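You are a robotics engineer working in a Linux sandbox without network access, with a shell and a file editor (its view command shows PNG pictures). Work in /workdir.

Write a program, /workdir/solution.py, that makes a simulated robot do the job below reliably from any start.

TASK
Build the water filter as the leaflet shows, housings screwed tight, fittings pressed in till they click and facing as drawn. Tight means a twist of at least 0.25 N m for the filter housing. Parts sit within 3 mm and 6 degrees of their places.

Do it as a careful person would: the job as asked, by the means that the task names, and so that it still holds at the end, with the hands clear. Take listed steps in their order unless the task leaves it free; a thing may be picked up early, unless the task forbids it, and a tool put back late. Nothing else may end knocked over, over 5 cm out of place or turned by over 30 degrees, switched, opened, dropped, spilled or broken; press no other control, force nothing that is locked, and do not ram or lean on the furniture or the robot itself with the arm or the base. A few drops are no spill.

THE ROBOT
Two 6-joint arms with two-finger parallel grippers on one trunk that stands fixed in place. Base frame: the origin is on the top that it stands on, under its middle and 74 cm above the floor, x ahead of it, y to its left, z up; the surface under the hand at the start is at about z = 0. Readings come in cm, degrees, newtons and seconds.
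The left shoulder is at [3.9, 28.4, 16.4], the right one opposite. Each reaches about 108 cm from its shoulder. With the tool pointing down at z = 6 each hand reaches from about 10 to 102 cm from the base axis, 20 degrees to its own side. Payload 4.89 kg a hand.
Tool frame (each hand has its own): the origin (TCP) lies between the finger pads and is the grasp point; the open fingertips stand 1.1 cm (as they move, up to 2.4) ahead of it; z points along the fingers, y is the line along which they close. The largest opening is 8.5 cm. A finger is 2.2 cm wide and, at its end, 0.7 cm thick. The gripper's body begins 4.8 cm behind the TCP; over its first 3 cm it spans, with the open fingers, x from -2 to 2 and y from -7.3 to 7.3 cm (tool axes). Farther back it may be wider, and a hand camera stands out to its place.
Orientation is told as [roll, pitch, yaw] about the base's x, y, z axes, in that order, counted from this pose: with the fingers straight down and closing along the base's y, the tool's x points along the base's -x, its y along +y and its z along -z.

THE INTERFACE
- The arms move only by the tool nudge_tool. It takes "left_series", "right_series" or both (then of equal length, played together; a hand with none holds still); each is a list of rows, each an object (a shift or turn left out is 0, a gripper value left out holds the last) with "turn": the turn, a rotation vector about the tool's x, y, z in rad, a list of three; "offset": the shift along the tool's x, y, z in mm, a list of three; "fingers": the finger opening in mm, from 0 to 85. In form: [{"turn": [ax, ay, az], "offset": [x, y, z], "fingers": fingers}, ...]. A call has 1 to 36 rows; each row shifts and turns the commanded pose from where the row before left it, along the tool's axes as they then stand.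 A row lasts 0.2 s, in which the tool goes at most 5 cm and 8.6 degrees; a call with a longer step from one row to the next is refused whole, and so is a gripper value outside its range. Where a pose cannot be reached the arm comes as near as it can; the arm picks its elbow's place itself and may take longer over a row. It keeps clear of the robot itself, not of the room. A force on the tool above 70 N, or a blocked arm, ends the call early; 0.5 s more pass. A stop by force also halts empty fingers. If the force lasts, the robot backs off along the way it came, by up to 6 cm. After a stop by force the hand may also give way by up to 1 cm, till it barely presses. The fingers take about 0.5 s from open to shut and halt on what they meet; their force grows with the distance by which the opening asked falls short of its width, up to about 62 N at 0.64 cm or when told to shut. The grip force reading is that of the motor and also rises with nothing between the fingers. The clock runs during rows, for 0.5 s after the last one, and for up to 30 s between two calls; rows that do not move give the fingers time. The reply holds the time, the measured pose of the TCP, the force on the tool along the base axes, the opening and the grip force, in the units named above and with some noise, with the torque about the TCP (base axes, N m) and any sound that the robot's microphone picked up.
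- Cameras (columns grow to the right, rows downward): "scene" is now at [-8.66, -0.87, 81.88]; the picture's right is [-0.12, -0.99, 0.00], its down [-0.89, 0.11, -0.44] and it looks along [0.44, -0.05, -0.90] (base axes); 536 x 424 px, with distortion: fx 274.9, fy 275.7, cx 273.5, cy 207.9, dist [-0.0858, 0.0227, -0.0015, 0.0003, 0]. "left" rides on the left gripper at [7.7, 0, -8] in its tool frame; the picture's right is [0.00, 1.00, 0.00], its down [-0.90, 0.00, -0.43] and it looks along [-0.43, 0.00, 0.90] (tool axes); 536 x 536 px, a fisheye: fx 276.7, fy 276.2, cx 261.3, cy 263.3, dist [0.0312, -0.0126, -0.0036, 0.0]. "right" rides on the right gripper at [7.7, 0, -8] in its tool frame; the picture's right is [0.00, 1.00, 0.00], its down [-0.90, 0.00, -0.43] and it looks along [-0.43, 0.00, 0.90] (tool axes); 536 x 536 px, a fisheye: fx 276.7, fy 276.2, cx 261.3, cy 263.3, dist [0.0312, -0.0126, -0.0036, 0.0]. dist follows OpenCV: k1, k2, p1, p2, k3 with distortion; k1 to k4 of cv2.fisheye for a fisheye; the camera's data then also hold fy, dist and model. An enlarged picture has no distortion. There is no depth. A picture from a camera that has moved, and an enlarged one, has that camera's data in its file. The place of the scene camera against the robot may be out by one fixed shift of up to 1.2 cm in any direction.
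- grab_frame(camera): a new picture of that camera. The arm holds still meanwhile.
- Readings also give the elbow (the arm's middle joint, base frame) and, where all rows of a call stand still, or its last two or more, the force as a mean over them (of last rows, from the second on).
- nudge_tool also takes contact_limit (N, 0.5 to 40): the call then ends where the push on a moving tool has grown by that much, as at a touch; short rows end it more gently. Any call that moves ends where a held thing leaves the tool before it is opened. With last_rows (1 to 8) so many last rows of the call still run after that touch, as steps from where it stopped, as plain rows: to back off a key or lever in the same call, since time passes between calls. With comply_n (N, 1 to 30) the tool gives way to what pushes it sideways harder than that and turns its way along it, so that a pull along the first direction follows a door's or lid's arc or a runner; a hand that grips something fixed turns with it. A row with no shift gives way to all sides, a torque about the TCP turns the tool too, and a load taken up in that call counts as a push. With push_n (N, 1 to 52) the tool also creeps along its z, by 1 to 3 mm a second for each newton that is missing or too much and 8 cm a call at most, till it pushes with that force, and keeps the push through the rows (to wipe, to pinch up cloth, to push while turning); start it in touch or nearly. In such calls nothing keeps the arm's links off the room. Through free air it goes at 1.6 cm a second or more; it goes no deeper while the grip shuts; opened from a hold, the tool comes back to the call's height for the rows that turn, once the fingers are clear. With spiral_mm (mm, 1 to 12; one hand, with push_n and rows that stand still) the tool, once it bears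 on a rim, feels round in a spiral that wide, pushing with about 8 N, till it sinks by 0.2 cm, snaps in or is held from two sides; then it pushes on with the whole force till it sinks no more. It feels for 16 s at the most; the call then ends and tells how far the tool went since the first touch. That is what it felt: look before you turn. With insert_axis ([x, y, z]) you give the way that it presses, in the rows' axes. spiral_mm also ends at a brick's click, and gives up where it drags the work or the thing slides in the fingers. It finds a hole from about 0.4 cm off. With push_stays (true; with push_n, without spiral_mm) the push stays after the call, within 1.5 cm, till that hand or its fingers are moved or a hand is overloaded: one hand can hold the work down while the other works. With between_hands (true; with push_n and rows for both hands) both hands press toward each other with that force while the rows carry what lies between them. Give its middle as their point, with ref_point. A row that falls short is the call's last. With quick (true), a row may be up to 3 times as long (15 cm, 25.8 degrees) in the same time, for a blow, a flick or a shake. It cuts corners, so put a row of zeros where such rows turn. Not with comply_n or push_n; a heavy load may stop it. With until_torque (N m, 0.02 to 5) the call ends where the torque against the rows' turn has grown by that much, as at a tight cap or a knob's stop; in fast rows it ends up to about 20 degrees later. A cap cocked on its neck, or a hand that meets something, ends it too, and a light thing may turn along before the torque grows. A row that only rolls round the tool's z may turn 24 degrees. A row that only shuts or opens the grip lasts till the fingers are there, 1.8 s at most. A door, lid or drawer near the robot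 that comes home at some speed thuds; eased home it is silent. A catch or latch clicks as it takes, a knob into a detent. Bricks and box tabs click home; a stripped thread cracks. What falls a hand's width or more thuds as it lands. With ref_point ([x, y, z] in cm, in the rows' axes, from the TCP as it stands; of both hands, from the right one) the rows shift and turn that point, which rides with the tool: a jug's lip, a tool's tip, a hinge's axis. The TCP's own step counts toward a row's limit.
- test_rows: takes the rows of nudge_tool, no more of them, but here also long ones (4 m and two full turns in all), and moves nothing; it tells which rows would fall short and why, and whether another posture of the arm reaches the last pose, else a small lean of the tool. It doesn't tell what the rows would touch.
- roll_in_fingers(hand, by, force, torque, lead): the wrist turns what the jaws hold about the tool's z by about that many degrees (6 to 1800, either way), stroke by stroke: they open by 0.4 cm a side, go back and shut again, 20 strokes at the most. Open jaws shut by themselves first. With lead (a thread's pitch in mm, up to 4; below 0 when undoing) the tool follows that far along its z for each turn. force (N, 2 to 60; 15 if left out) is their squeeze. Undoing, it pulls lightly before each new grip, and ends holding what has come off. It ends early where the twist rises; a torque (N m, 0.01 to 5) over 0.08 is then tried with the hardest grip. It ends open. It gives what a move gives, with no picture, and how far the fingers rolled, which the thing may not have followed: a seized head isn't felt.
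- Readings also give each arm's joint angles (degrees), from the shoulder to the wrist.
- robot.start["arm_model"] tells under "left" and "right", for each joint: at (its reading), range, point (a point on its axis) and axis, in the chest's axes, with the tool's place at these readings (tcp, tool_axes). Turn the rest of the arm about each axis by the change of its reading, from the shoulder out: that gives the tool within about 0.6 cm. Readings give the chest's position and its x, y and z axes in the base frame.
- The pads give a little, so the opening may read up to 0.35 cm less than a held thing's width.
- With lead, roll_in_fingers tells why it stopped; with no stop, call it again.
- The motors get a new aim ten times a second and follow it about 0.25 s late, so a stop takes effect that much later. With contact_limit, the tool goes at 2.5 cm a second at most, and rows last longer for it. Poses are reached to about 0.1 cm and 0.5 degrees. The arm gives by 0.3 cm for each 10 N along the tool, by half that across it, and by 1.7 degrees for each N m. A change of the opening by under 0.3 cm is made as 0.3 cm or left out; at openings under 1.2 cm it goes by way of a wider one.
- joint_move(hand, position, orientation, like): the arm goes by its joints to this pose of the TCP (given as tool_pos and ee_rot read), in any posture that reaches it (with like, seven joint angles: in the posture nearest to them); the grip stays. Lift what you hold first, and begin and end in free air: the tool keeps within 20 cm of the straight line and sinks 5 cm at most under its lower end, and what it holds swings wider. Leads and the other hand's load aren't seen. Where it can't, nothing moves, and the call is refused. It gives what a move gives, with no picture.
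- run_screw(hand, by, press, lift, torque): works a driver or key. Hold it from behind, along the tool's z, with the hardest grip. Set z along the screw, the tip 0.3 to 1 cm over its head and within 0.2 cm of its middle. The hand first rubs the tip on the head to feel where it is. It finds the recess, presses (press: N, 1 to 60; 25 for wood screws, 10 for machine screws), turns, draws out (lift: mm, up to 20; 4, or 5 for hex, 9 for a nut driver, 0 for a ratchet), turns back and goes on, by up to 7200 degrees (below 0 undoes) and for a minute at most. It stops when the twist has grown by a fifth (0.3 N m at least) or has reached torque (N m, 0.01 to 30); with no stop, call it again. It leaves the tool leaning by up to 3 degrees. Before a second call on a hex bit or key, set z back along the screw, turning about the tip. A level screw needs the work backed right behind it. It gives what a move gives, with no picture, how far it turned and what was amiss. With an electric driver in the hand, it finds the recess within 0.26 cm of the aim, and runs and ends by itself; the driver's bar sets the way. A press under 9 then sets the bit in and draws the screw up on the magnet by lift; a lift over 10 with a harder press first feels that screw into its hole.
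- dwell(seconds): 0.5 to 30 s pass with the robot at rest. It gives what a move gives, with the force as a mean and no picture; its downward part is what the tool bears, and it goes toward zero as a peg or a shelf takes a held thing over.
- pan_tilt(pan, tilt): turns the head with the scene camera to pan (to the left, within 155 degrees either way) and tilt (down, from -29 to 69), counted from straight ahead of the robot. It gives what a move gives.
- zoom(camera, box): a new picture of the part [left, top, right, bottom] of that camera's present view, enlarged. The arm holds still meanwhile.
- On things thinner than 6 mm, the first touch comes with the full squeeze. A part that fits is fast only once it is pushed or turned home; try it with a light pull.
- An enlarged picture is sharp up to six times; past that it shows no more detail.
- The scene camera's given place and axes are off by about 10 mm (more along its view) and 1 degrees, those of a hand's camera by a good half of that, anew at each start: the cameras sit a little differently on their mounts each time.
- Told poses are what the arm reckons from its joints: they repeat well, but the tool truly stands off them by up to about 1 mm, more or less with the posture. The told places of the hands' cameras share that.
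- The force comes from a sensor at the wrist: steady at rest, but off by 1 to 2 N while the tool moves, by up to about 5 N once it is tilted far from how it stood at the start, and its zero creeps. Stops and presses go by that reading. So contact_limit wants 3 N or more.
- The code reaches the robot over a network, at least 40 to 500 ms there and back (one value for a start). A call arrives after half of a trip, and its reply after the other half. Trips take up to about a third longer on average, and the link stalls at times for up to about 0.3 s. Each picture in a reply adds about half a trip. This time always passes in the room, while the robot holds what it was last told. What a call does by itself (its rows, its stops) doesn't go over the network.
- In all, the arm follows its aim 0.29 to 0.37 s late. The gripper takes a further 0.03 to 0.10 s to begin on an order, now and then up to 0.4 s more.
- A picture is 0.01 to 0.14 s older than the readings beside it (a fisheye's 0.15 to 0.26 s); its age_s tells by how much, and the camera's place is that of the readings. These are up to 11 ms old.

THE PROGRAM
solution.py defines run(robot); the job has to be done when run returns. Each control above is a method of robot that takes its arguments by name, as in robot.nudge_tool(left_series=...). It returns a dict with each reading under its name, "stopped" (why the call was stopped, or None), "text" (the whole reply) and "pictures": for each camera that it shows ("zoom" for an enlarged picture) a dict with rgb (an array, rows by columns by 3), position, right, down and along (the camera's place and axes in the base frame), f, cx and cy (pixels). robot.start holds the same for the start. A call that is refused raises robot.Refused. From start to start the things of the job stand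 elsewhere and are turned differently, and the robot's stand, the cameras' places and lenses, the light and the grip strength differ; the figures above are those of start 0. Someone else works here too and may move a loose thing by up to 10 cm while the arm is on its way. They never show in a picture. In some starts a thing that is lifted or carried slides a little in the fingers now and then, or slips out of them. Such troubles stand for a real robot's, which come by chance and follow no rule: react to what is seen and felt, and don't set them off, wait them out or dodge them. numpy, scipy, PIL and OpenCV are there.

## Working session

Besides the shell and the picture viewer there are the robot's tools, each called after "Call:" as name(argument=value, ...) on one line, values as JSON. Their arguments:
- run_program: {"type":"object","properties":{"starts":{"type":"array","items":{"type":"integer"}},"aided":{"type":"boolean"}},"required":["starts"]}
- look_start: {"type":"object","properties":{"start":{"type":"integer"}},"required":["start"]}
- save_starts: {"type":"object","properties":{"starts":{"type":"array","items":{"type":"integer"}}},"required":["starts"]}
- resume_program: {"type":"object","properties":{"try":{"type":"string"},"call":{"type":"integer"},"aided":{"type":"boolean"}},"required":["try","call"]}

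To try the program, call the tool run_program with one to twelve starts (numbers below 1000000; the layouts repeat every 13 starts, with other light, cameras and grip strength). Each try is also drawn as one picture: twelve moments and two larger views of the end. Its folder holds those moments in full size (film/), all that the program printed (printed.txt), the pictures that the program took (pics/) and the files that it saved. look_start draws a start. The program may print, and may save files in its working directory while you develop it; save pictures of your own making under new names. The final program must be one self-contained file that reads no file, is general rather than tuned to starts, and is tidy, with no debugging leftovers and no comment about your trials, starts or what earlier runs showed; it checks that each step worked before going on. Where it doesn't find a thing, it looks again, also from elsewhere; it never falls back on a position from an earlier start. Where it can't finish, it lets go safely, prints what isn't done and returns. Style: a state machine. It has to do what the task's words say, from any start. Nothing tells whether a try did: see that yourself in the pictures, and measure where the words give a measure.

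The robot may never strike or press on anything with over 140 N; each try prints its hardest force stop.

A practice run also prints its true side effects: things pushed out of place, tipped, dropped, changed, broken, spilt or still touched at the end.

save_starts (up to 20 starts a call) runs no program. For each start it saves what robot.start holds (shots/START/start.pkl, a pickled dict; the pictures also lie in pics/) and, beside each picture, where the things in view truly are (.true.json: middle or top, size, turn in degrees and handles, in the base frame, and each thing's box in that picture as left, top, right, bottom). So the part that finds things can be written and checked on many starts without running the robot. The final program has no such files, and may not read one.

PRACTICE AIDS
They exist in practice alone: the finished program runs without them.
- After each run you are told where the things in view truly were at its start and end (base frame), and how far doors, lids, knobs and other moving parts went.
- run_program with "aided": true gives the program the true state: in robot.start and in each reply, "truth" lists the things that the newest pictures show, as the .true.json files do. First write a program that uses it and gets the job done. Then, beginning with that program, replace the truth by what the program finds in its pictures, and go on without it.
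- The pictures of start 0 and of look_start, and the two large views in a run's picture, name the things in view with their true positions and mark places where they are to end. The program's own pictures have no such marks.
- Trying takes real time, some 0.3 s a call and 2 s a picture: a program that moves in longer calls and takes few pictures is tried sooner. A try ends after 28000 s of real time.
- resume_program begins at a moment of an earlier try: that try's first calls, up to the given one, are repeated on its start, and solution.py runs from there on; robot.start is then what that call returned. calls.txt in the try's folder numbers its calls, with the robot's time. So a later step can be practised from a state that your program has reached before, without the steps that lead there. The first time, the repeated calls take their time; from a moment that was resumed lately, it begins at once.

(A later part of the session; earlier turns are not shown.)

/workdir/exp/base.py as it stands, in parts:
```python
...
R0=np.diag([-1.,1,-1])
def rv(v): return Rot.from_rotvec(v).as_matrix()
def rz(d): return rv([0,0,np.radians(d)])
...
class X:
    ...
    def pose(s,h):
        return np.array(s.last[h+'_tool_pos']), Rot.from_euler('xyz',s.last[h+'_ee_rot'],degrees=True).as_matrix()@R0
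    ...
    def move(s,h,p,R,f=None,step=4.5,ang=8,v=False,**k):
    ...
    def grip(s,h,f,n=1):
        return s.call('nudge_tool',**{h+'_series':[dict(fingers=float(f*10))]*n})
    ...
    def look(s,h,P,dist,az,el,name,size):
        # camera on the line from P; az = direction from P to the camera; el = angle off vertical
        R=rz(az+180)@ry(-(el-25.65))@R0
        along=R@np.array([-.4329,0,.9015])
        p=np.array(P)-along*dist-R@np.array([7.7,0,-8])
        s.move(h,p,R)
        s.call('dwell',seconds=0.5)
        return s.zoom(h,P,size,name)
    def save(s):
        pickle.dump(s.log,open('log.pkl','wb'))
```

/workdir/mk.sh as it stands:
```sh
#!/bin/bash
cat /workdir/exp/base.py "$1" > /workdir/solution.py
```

```bash
cd /workdir; head -30 runs/006_start11/printed.txt | cut -c1-250; cat > mont.py <<'E'
import sys,cv2,numpy as np,glob,os
# mont.py cols size out files...
cols=int(sys.argv[1]); sz=int(sys.argv[2]); out=sys.argv[3]; fs=sys.argv[4:]
ims=[]
for f in fs:
    im=cv2.imread(f)
    if im is None: print('missing',f); continue
    s=sz/max(im.shape[:2]); im=cv2.resize(im,None,fx=s,fy=s,interpolation=cv2.INTER_AREA if s<1 else cv2.INTER_CUBIC)
    if os.environ.get('G'): im=(255*np.clip(im/np.percentile(im,99.5),0,1)**float(os.environ['G'])).astype(np.uint8)
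    c=np.zeros((sz,sz,3),np.uint8); c[:im.shape[0],:im.shape[1]]=im[:sz,:sz]
    cv2.putText(c,os.path.basename(f)[:-4],(3,16),0,0.5,(0,255,255),1); ims.append(c)
while len(ims)%cols: ims.append(np.zeros_like(ims[0]))
cv2.imwrite(out,np.vstack([np.hstack(ims[i:i+cols]) for i in range(0,len(ims),cols)]))
E
cd runs/006_start11; python3 ../../mont.py 3 536 ../../v/a.png gauge?.png elbow?.png collar?.png;  python3 ../../mont.py 3 536 ../../v/b.png spout?.png hous?.png hous2?.png
```

```text
move left err [-0.01 -0.01  0.01] [ 0.2 -0.1  0. ] None F [0.3, -0.4, 0.7] w 8.51 0.0 q [-2.5, -21.6, 0.0, 106.8, 85.3, 89.8, -2.5] pics [] 1.2s
time_s: 1.5
left_tool_pos: [39.99, 29.99, 35.01]
left_ee_rot: [-0.2, -0.1, 0.0]
left_force: [0.3, -0.4, 0.7]
left_wrist_torque: [0.09, 0.04, 0.0]
left_grip_width: 8.51
left_grip_force: 0.0
left_joint angles: [-2.5, -21.6, 0.0, 106.8, 85.3, 89.8, -2.5]
left_elbow: [-9.6, 40.61, 55.88]
right_tool_pos: [58.81, -24.61, 29.54]
right_ee_rot: [-0.1, -0.1, 0.2]
right_force: [0.0, -0.2, 0.1]
right_wrist_torque: [0.03, 0.01, 0.0]
right_grip_width: 8.51
right_grip_force: 0.1
right_joint angles: [4.3, 6.8, 0.0, 90.3, 97.2, 90.1, 4.1]
right_elbow: [11.0, -40.92, 58.61]
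left joints allow a turn about the tool's z of: [170.0, -170.0]
chest position: [-0.0, -0.02, 16.39]
chest axes: [[1.0, 0.0001, 0.0], [-0.0001, 1.0, 0.0], [0.0, 0.0, 1.0]]
head pan, tilt: [4.2, 60.9]
dict_keys(['stopped', 'text', 'time_s', 'left_tool_pos', 'left_ee_rot', 'left_force', 'left_wrist_torque', 'left_grip_width', 'left_grip_force', 'left_joint angles', 'left_elbow', 'right_tool_pos', 'right_ee_rot', 'right_force', 'right_wrist_torque',
[35.3, 0.1, 0.0, 91.2, 69.8, 75.7, 32.5] 1.2539174556732178 {'position': array([23.96, -2.97, 43.01]), 'right': array([-0.0014,  1.    , -0.0049]), 'down': array([ 1.    ,  0.0013, -0.0031]), 'along': array([-0.0031, -0.0048, -1.    ]), 'f': 451.8, '
[41.5, -18.1, 0.0, 112.0, 104.6, 78.4, 132.5] 0.7537441253662109 {'position': array([23.93,  3.59, 42.41]), 'right': array([1.0e+00, 2.0e-04, 4.4e-03]), 'down': array([-6.000e-04, -9.853e-01,  1.709e-01]), 'along': array([ 0.0044, -0.1709, -0.9853]),
[51.5, -4.5, 0.0, 95.5, 78.6, 99.4, -37.1] 0.7848870754241943 {'position': array([23.81, -9.64, 42.38]), 'right': array([-1.    ,  0.0088,  0.001 ]), 'down': array([0.0089, 0.9851, 0.1721]), 'along': array([ 6.000e-04,  1.721e-01, -9.851e-01]), 'f': 
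[44.9, -35.2, 0.0, 126.8, 100.9, 89.1, -5.3] 0.757157564163208 {'position': array([ 10.73, -18.87,  34.41]), 'right': array([-7.695e-01,  6.386e-01, -2.000e-04]), 'down': array([0.5238, 0.6314, 0.5717]), 'along': array([ 0.3653,  0.4399, -0.8204]), '
[67.5, -1.5, 0.0, 101.2, 96.7, 99.1, 107.7] 0.8883256912231445 {'position': array([ 8.  , 10.26, 34.45]), 'right': array([ 0.6422,  0.7665, -0.0026]), 'down': array([ 0.6278, -0.524 ,  0.5757]), 'along': array([ 0.44  , -0.3714, -0.8177]), 'f': 418.3
move right err [-0.01 -0.06 -0.2 ] [-0.5  0.1  0.3] None F [-0.3, 1.3, 0.8] w 8.51 0.1 q [6.4, -25.8, 0.0, 113.8, 88.0, 89.5, 6.7] pics [] 1.8s
move right err [ 0.09  0.21 -0.1 ] [-0.  -0.2 -0.1] None F [0.3, 0.1, 0.8] w 8.51 0.2 q [-26.2, -74.1, 0.0, 128.1, 58.1, 87.9, -26.2] pics [] 1.4s
```

View /workdir/v/a.png

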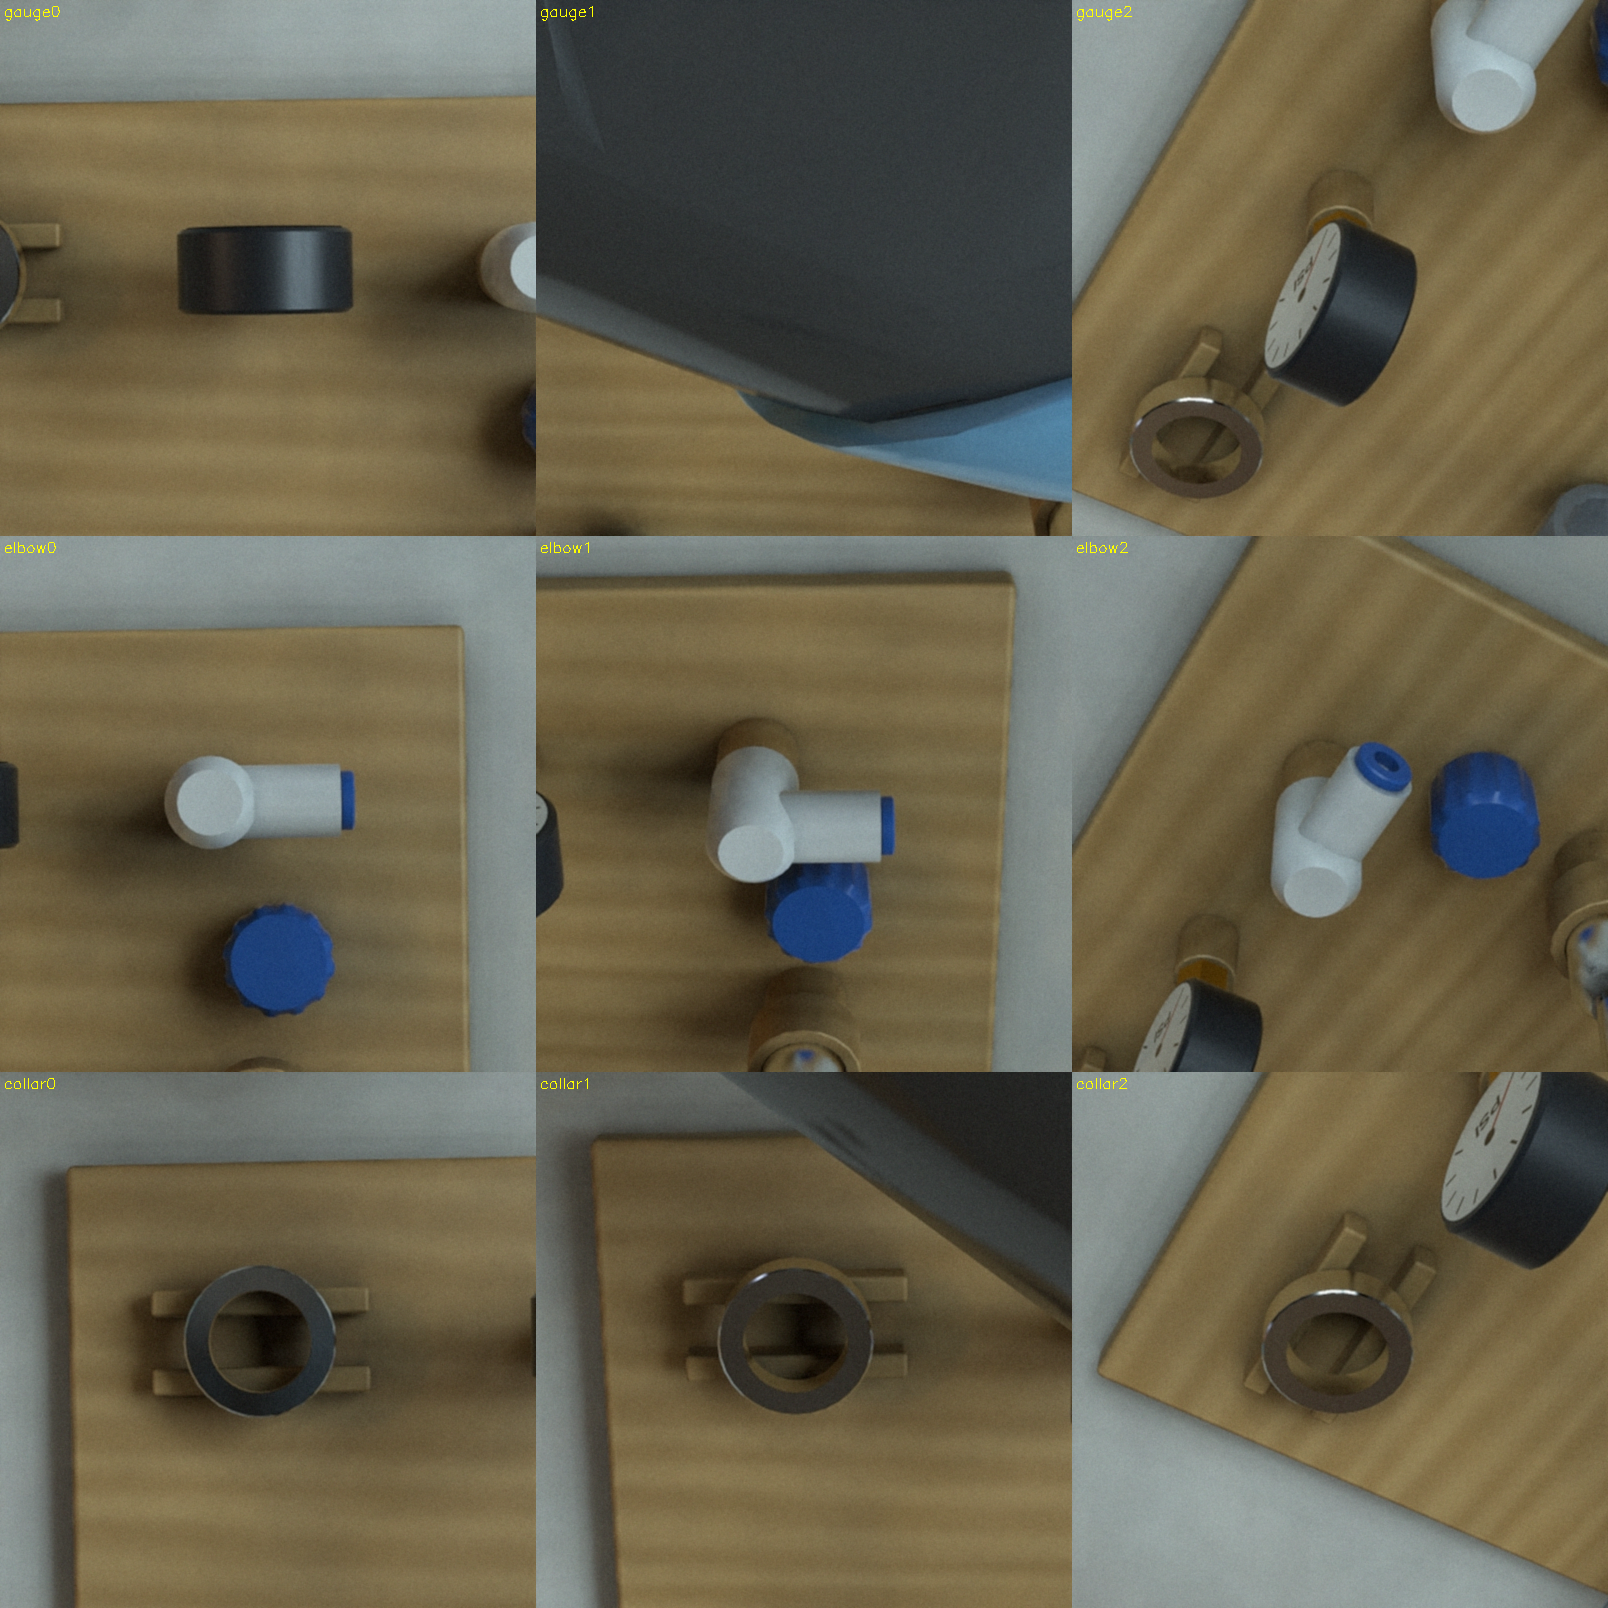

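View /workdir/v/b.png

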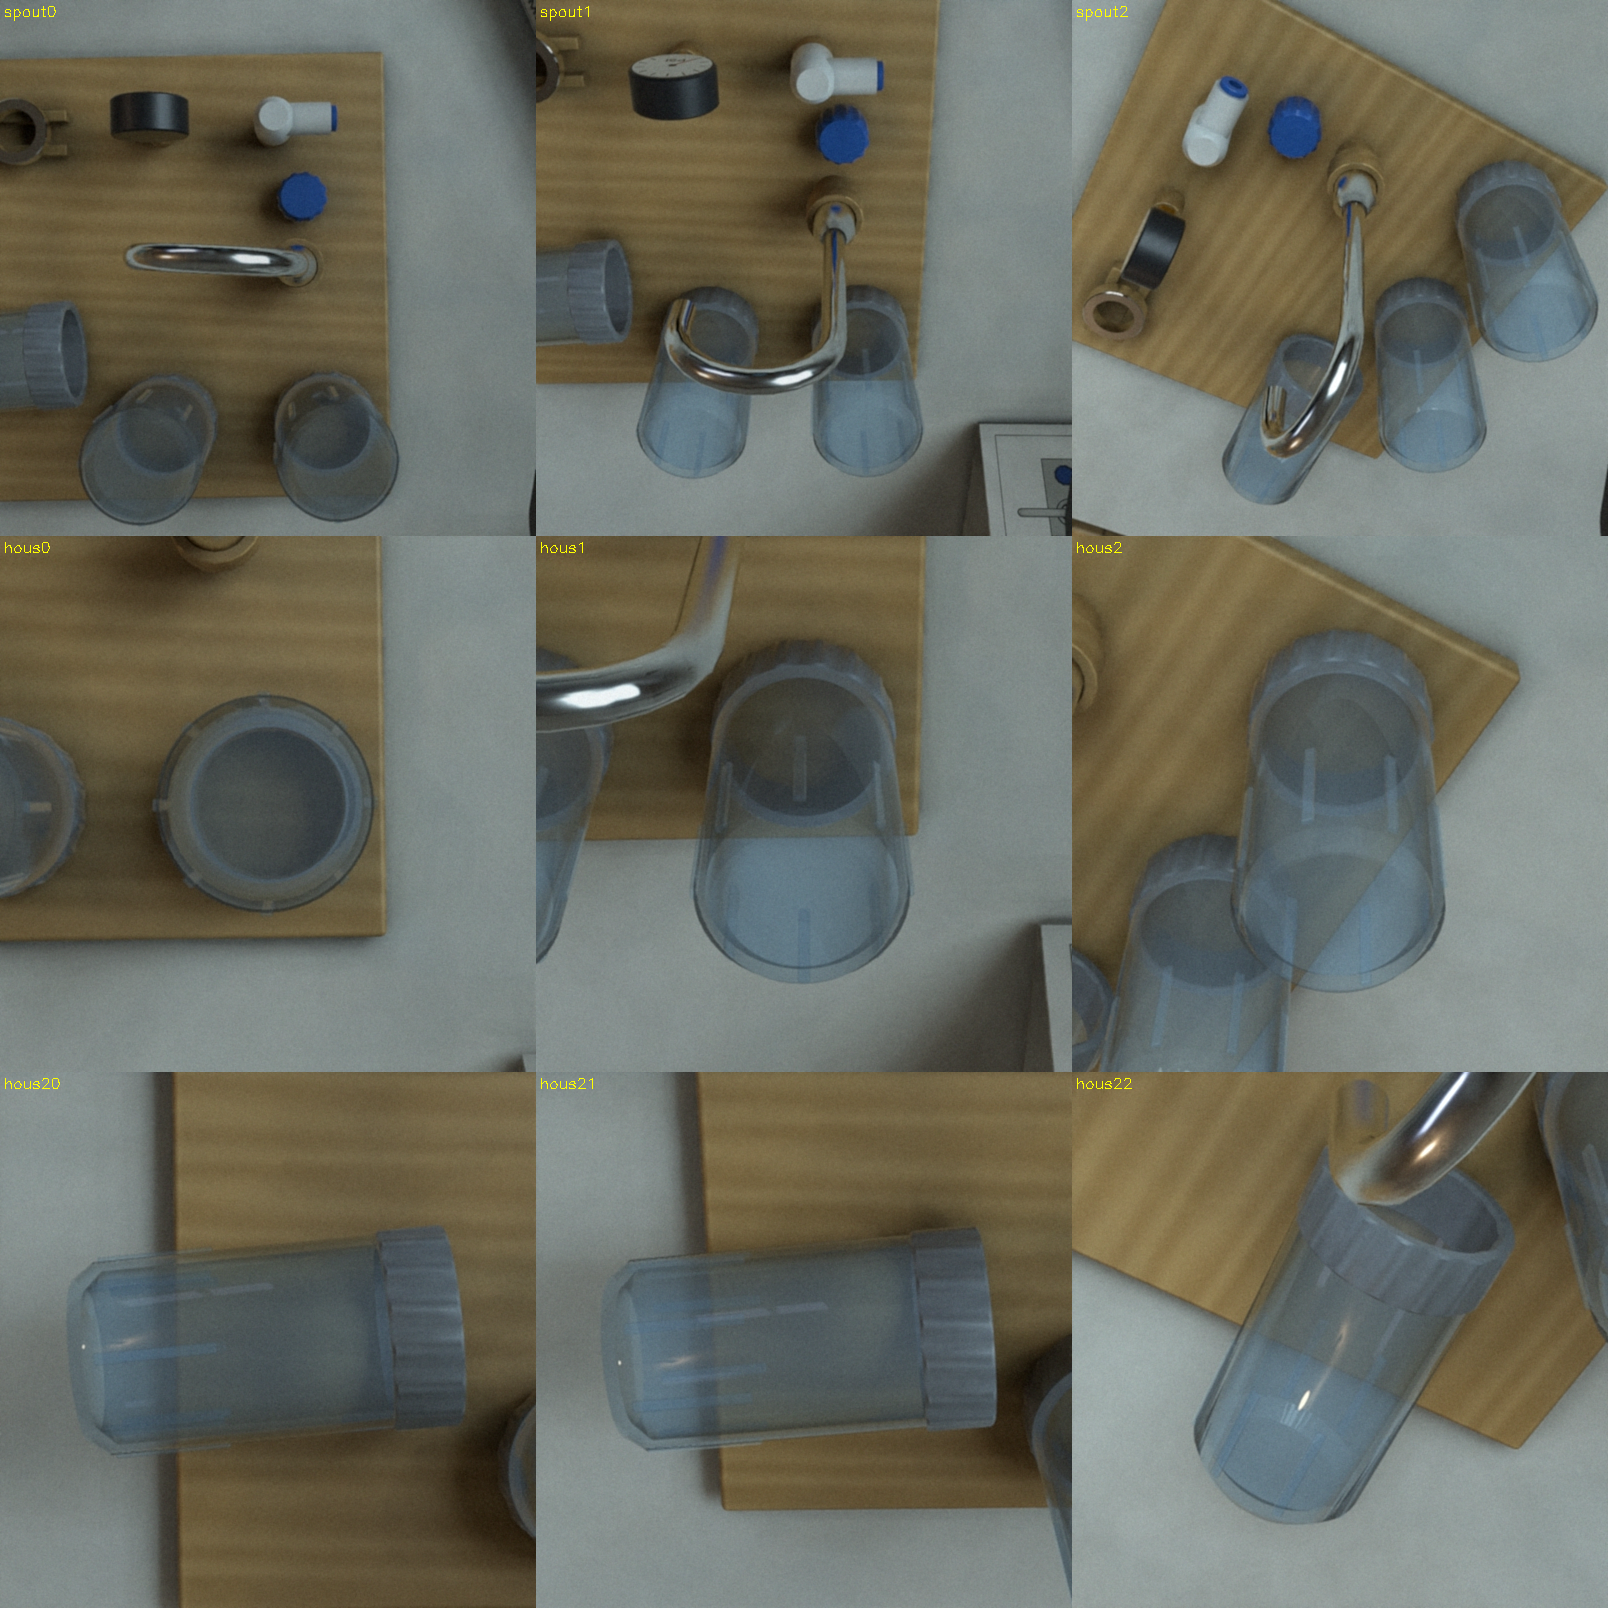

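```bash
cd /workdir; cat > exp/e2.py <<'E'
def run(robot):
    x=X(robot)
    x.move('right',[45,-35,35],R0)
    B=np.array([29.3,5.9,0]); Rb=rz(-32)
    i=0
    for az,el,d in [(180,0,38),(90,10,38),(270,10,38),(230,35,36),(140,35,36)]:
        x.look('left',B+[0,0,5],d,az,el,f'b{i}',38); i+=1
    for n,P,sz in [('gend',[14,0,5.5],11),('wend',[-14,0,5.5],11),('sock',[0,0,5.5],9)]:
        for j,(az,el) in enumerate([(150,0),(238,45),(148,40)] if n!='wend' else [(150,0),(238,45),(60,45)]):
            x.look('left',B+Rb@P,24,az,el,f'{n}{j}',sz)
    x.move('left',[35,25,32],R0)
    for n,P,sz in [('gask',[29.2,30.7,2],8),('plug',[35.5,40.7,2.2],6),('cart',[39.6,26.9,5.3],11)]:
        for j,(az,el) in enumerate([(200,0),(270,45),(230,50)]):
            x.look('left',P,27,az,el,f'{n}{j}',sz)
    # gripper pictures
    x.move('left',[40,30,35],R0)
    x.move('right',[38,-8,30],R0)
    for j,(yaw,f) in enumerate([(0,8.5),(90,8.5),(90,4),(90,0)]):
        x.move('right',[38,-8,30],rz(yaw)@R0,f=f); x.grip('right',f,4)
        x.look('left',[38,-8,40],48,90,88,f'grip{j}',34)
        x.log[-1]['other']=x.pose('right'); x.log[-1]['w']=x.last['right_grip_width']
    x.save()
E
./mk.sh exp/e2.py
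```

```text
(no output)
```

Call:
run_program(starts=[12], aided=true)

```text
start 12: the program ran to its end; ended at 125 s after 93 calls; force stops 0; side effects: none; picture: runs/007_start12/film.png
truly, at the start (base frame, cm): water filter base middle [29.3, 5.9, 2.5], turned -32.0 degrees; red gasket middle [29.2, 46.3, 2.1], turned -90.0 degrees; white filter cartridge middle [47.4, 40.9, 5.3], turned -21.0 degrees; blue cartridge plug middle [35.5, 40.7, 2.2], turned -157.0 degrees; red gasket middle [29.2, 38.5, 2.1], turned -90.0 degrees; black filter cartridge middle [39.6, 26.9, 5.3], turned -133.0 degrees; blue cartridge plug middle [41.7, 47.7, 2.2], turned 43.0 degrees; red gasket middle [29.2, 30.7, 2.1], turned -90.0 degrees; green filter cartridge middle [46.6, 27.5, 5.3], turned 12.0 degrees; blue cartridge plug middle [42.3, 41.8, 2.2], turned -92.0 degrees; spout collar middle [29.5, -34.7, 2.3], turned -90.0 degrees; filter housing middle [45.2, -18.9, 6.0], turned -90.0 degrees; filter housing middle [49.3, -28.7, 3.7], turned 10.0 degrees; filter housing middle [41.9, -37.1, 3.7], turned -114.0 degrees; inlet elbow middle [33.9, -12.4, 0.9], turned -58.0 degrees; pressure gauge middle [32.9, -20.0, 1.9], turned -20.0 degrees
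truly, at the end (base frame, cm): water filter base middle [29.3, 5.9, 2.5], turned -32.0 degrees; red gasket middle [29.2, 46.3, 2.1], turned -90.0 degrees; white filter cartridge middle [47.4, 40.9, 5.3], turned -21.0 degrees; blue cartridge plug middle [35.5, 40.7, 2.2], turned -157.0 degrees; red gasket middle [29.2, 38.5, 2.1], turned -90.0 degrees; black filter cartridge middle [39.6, 26.9, 5.3], turned -133.0 degrees; blue cartridge plug middle [41.7, 47.7, 2.2], turned 43.0 degrees; red gasket middle [29.2, 30.7, 2.1], turned -90.0 degrees; green filter cartridge middle [46.6, 27.5, 5.3], turned 12.0 degrees; blue cartridge plug middle [42.3, 41.8, 2.2], turned -92.0 degrees; spout collar middle [29.5, -34.7, 2.3], turned -90.0 degrees; filter housing middle [45.2, -18.9, 6.0], turned -90.0 degrees; filter housing middle [49.3, -28.7, 3.7], turned 10.0 degrees; filter housing middle [41.9, -37.1, 3.7], turned -114.0 degrees; inlet elbow middle [33.9, -12.4, 0.9], turned -58.0 degrees; pressure gauge middle [32.9, -20.0, 1.9], turned -20.0 degrees
move left err [-4.15 -6.79 -0.14] [-33.5   0.4 -94.8] stopped in row 12 (left hand): the arm was blocked; the commanded pose is now the measured one F [-0.6, -0.5, 0.0] w 8.53 0.0 q [53.4, -31.6, 0.0, 144.4, 128.8, 100.9, 32.3] pics [] 2.2s
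```

```bash
cd /workdir; cd runs/007_start12; G=0.8 python3 ../../mont.py 3 536 ../../v/a.png gend?.png wend?.png sock?.png;  G=0.7 python3 ../../mont.py 4 400 ../../v/b.png gask?.png plug?.png cart?.png b0.png b3.png b4.png grip?.png
```

```text
(no output)
```

View /workdir/v/a.png

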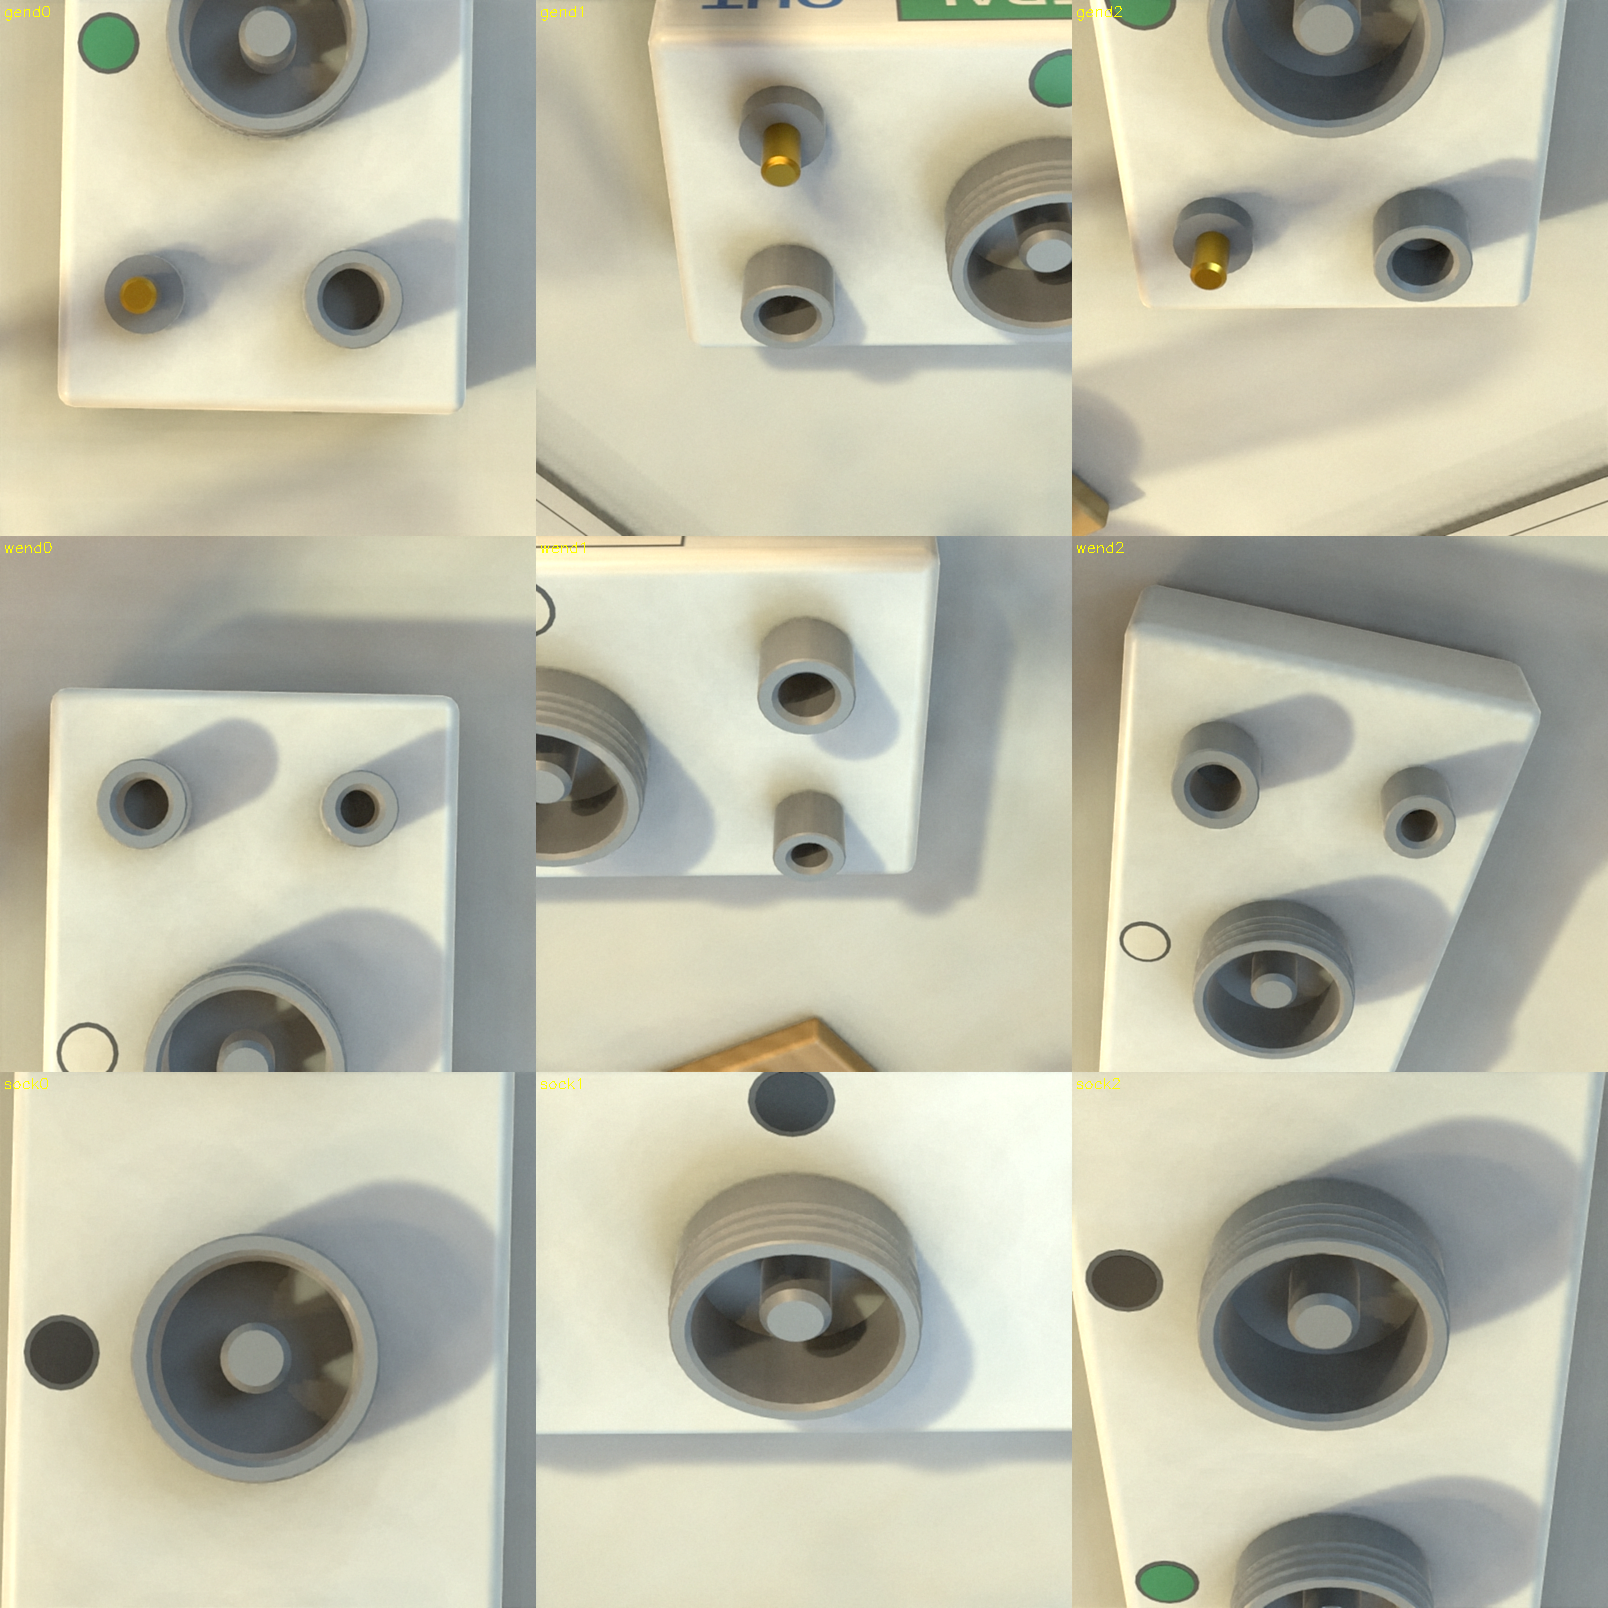

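View /workdir/v/b.png

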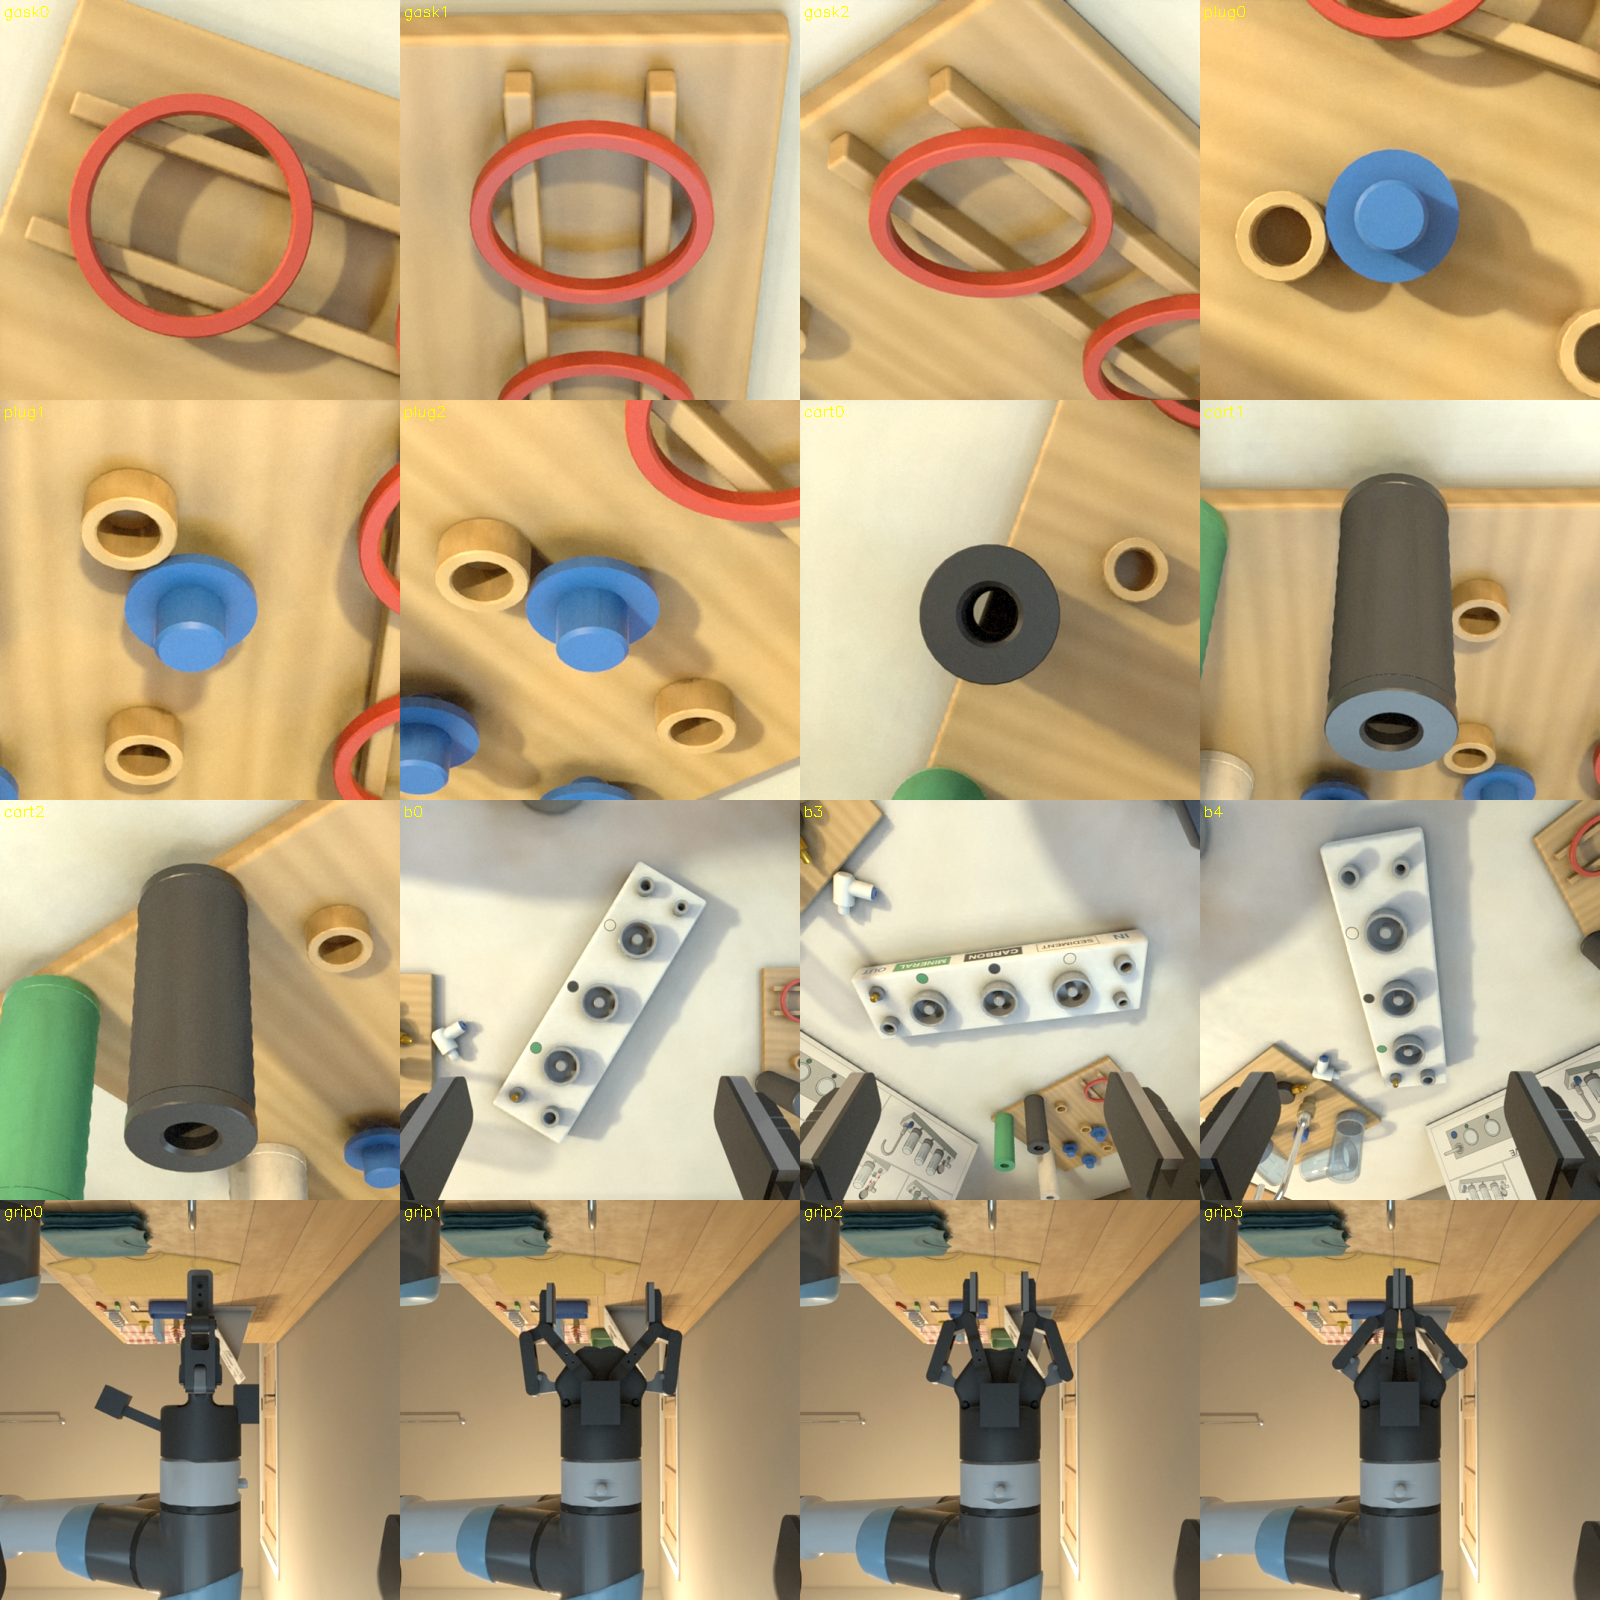

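```bash
cd /workdir
cat > meas1.py <<'E'
import sys; sys.path.insert(0,'exp')
from base import *
from scipy.optimize import least_squares
L={l['name']:l for l in pickle.load(open('runs/007_start12/log.pkl','rb'))}
def cam(l,c):
    p=l['pic']; R=np.array([p['right'],p['down'],p['along']]).T
    return p['position']+R@c[:3], R@rv(c[3:]/57.3)
def proj(l,c,P):
    C,R=cam(l,c); d=(P-C)@R; p=l['pic']
    return d[...,:2]/d[...,2:]*p['f']+[p['cx'],p['cy']]
obs={'stem':dict(gend0=(138,296),gend1=(244,171),gend2=(137,275)),'ped':dict(gend0=(144,295),gend1=(247,131),gend2=(141,244)),
'spout':dict(gend0=(353,299),gend1=(252,314),gend2=(351,260)),'gdot':dict(gend0=(109,42),gend1=(522,79)),'gsp':dict(gend0=(266,38),gend1=(511,255),gend2=(251,30)),
'elb':dict(wend0=(142,268),wend1=(270,160),wend2=(143,252)),'gau':dict(wend0=(360,273),wend1=(274,319),wend2=(347,290)),'wdot':dict(wend0=(87,517),wend2=(73,406)),'wsp':dict(wend1=(10,248),wend2=(202,458)),
'bsp':dict(sock0=(255,286),sock1=(259,249),sock2=(251,254)),'bdot':dict(sock0=(62,280),sock1=(256,30),sock2=(52,208))}
K=list(obs)
def res(x):
    c=x[:6]; P=x[6:].reshape(-1,3)
    return np.concatenate([proj(L[n],c,P[i])-u for i,k in enumerate(K) for n,u in obs[k].items()]+[c])
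r=least_squares(res,np.r_[np.zeros(6),np.tile([29,6,4],len(K))],loss='soft_l1')
print(r.x[:6],np.abs(r.fun).round(1))
for k,P in zip(K,r.x[6:].reshape(-1,3)): print(k,(rz(32)@(P-[29.3,5.9,0])).round(2))
E
python3 meas1.py
```

```text
[ 0.53095485 -0.13783418 -0.20869062  0.23475588 -0.62173556 -0.12695376] [0.4 0.7 0.4 0.2 0.2 0.3 0.4 0.2 1.8 1.1 0.2 3.2 0.4 0.  0.1 0.2 0.2 0.2
 0.  5.2 1.7 0.1 0.2 1.2 0.4 0.5 0.4 0.4 0.  0.3 1.3 0.5 0.2 1.  0.3 0.5
 0.4 0.2 0.6 0.3 0.7 0.1 0.9 0.1 0.5 0.6 0.3 1.9 0.1 0.1 0.1 0.2 0.2 0.2
 0.2 0.2 0.  0.2 0.3 0.2 0.5 0.1 0.2 0.2 0.6 0.1]
stem [14.26 -2.69  4.95]
ped [14.27 -2.72  3.72]
spout [14.19  2.03  4.49]
gdot [ 8.52 -3.78  3.28]
gsp [ 8.46 -0.1   4.66]
elb [-14.35  -2.64   4.57]
gau [-14.4    2.19   4.51]
wdot [-8.53 -3.89  3.29]
wsp [-8.62 -0.19  4.64]
bsp [-0.08 -0.12  4.67]
bdot [-0.05 -3.83  3.31]
```

```bash
cd /workdir; cat > meas2.py <<'E'
import sys; sys.path.insert(0,'exp')
from base import *
from scipy.optimize import least_squares
L={l['name']:l for l in pickle.load(open('runs/007_start12/log.pkl','rb'))}
def cam(l,c):
    p=l['pic']; R=np.array([p['right'],p['down'],p['along']]).T
    return p['position']+R@c[:3], R@rv(c[3:]/57.3)
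def proj(l,c,P):
    C,R=cam(l,c); d=(P-C)@R; p=l['pic']
    return d[...,:2]/d[...,2:]*p['f']+[p['cx'],p['cy']]
# name: centre key, z, r
cen=dict(stem=[14.33,-2.65],spout=[14.27,2.1],gdot=[8.5,-3.7],bdot=[0,-3.7],wdot=[-8.5,-3.7],g=[8.5,0],b=[0,0],w=[-8.5,0],elb=[-14.3,-2.42],gau=[-14.3,2.4])
zr=dict(dot=[3.3,.75],rim=[5.0,2.15],rimin=[5.0,1.78],spig=[4.66,.42],ped=[3.72,.92],stem=[4.95,.3],spo=[4.5,1.05],spi=[4.4,.66],elo=[4.57,1.0],eli=[4.45,.55],gao=[4.5,.85],gai=[4.4,.42])
circ=[('gdot','dot'),('bdot','dot'),('wdot','dot')]+[(k,z) for k in 'gbw' for z in ('rim','rimin','spig')]+[('stem','ped'),('stem','stem'),('spout','spo'),('spout','spi'),('elb','elo'),('elb','eli'),('gau','gao'),('gau','gai')]
V=[n for n in L if n[:4] in('gend','wend','sock') or n in('b0','b1','b2','b3','b4')]
ck=list(cen); zk=list(zr)
x0=np.r_[0.53,-0.14,-0.2,0.23,-0.62,-0.13, 29.17,5.84,-31.7, np.ravel([cen[k] for k in ck]), np.ravel([zr[k] for k in zk]), np.zeros(2*len(V))]
n1=9+2*len(ck); n2=n1+2*len(zk)
th=np.linspace(0,2*np.pi,40,endpoint=False)
def pts(x,dth=0):
    c=x[9:n1].reshape(-1,2); z=x[n1:n2].reshape(-1,2); out=[]
    for a,b in circ:
        cc=c[ck.index(a)]; zz,r=z[zk.index(b)]
        out.append(np.c_[cc[0]+r*np.cos(th+dth),cc[1]+r*np.sin(th+dth),zz+0*th])
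    return np.vstack(out)@rz(x[8]).T+[x[6],x[7],0]
def pv(x,i,dth=0):
    l=L[V[i]]; return proj(l,x[:6],pts(x,dth))+x[n2+2*i:n2+2*i+2]*l['pic']['f']/25
x=x0.copy()
for sig in [.08,.05,.04,.03,.03]:
    M=[]
    for i,n in enumerate(V):
        l=L[n]; im=cv2.GaussianBlur(np.log(l['pic']['rgb'].astype(np.float32)+20),(0,0),0.8)
        u=pv(x,i); t=pv(x,i,.01)-u; t/=np.linalg.norm(t,axis=1)[:,None]; nn=np.c_[t[:,1],-t[:,0]]
        s=np.arange(-12,12.1,.25); g=(u[:,None]+nn[:,None]*s[:,None]).astype(np.float32)
        pr=cv2.remap(im,g[...,0],g[...,1],cv2.INTER_CUBIC); r=np.linalg.norm(pr[:,4:]-pr[:,:-4],axis=2); s=s[2:-2]
        sp=max(1.2,sig*l['pic']['f']/27)
        pk=(r>=np.roll(r,1,1))&(r>=np.roll(r,-1,1))
        w=pk*r/(r+.08)*np.exp(-s**2/2/sp**2); k=w.argmax(1); W=w.max(1)*((u>8)&(u<528)).all(1)
        M.append((nn,u+nn*s[k][:,None],W*(W>.15)))
    def res(x):
        o=[M[i][2]*((pv(x,i)-M[i][1])*M[i][0]).sum(1) for i in range(len(V))]
        c=x[9:n1].reshape(-1,2)
        return np.concatenate(o+[100*c[ck.index('b')],[100*(c[ck.index('g')][1]-c[ck.index('w')][1])],x[n2:]*100,(x-x0)[:n2]*.5])
    r=least_squares(res,x,loss='cauchy',f_scale=.4,max_nfev=15); x=r.x
print(x[:9].round(3))
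for k,v in zip(ck,x[9:n1].reshape(-1,2)): print(k,v.round(3),end='; ')
print()
for k,v in zip(zk,x[n1:n2].reshape(-1,2)): print(k,v.round(3),end='; ')
print(); print(dict(zip(V,x[n2:].reshape(-1,2).round(3).tolist())))
np.save('cal12.npy',x[:9])
for i,n in enumerate(V):
    im=cv2.resize(L[n]['pic']['rgb'][...,::-1],None,fx=2,fy=2,interpolation=cv2.INTER_CUBIC); im=(255*(im/im.max())**.7).astype(np.uint8)
    for u in pv(x,i): cv2.circle(im,tuple(np.round((u*2+.5)*8).astype(int)),10,(0,0,255),-1,cv2.LINE_AA,3)
    cv2.imwrite(f'v/m_{n}.png',im)
E
time python3 meas2.py; python3 mont.py 2 750 v/a.png v/m_gend1.png v/m_wend1.png v/m_sock1.png v/m_sock0.png
```

```text
[  0.383  -0.319  -0.087  -0.206  -0.294   0.193  29.169   5.838 -31.495]
stem [14.296 -2.699]; spout [14.298  1.999]; gdot [ 8.5   -3.695]; bdot [-1.000e-03 -3.694e+00]; wdot [-8.5   -3.693]; g [8.5 0. ]; b [-0.  0.]; w [-8.498  0.   ]; elb [-14.297  -2.389]; gau [-14.297   2.409]; 
dot [3.288 0.714]; rim [5.035 2.201]; rimin [4.975 1.824]; spig [4.686 0.508]; ped [3.876 0.898]; stem [5.084 0.297]; spo [4.639 1.096]; spi [4.562 0.675]; elo [4.625 0.995]; eli [4.544 0.575]; gao [4.621 0.848]; gai [4.545 0.422]; 
{'b0': [-0.034, -0.001], 'b1': [-0.001, 0.032], 'b2': [-0.002, -0.012], 'b3': [-0.028, -0.004], 'b4': [-0.036, 0.008], 'gend0': [0.0, 0.001], 'gend1': [-0.006, 0.007], 'gend2': [0.0, 0.005], 'wend0': [0.001, -0.017], 'wend1': [-0.026, -0.0], 'wend2': [0.006, 0.001], 'sock0': [-0.006, -0.002], 'sock1': [0.002, -0.002], 'sock2': [0.003, 0.014]}
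real	0m37.400s
user	0m48.127s
sys	0m0.431s
```

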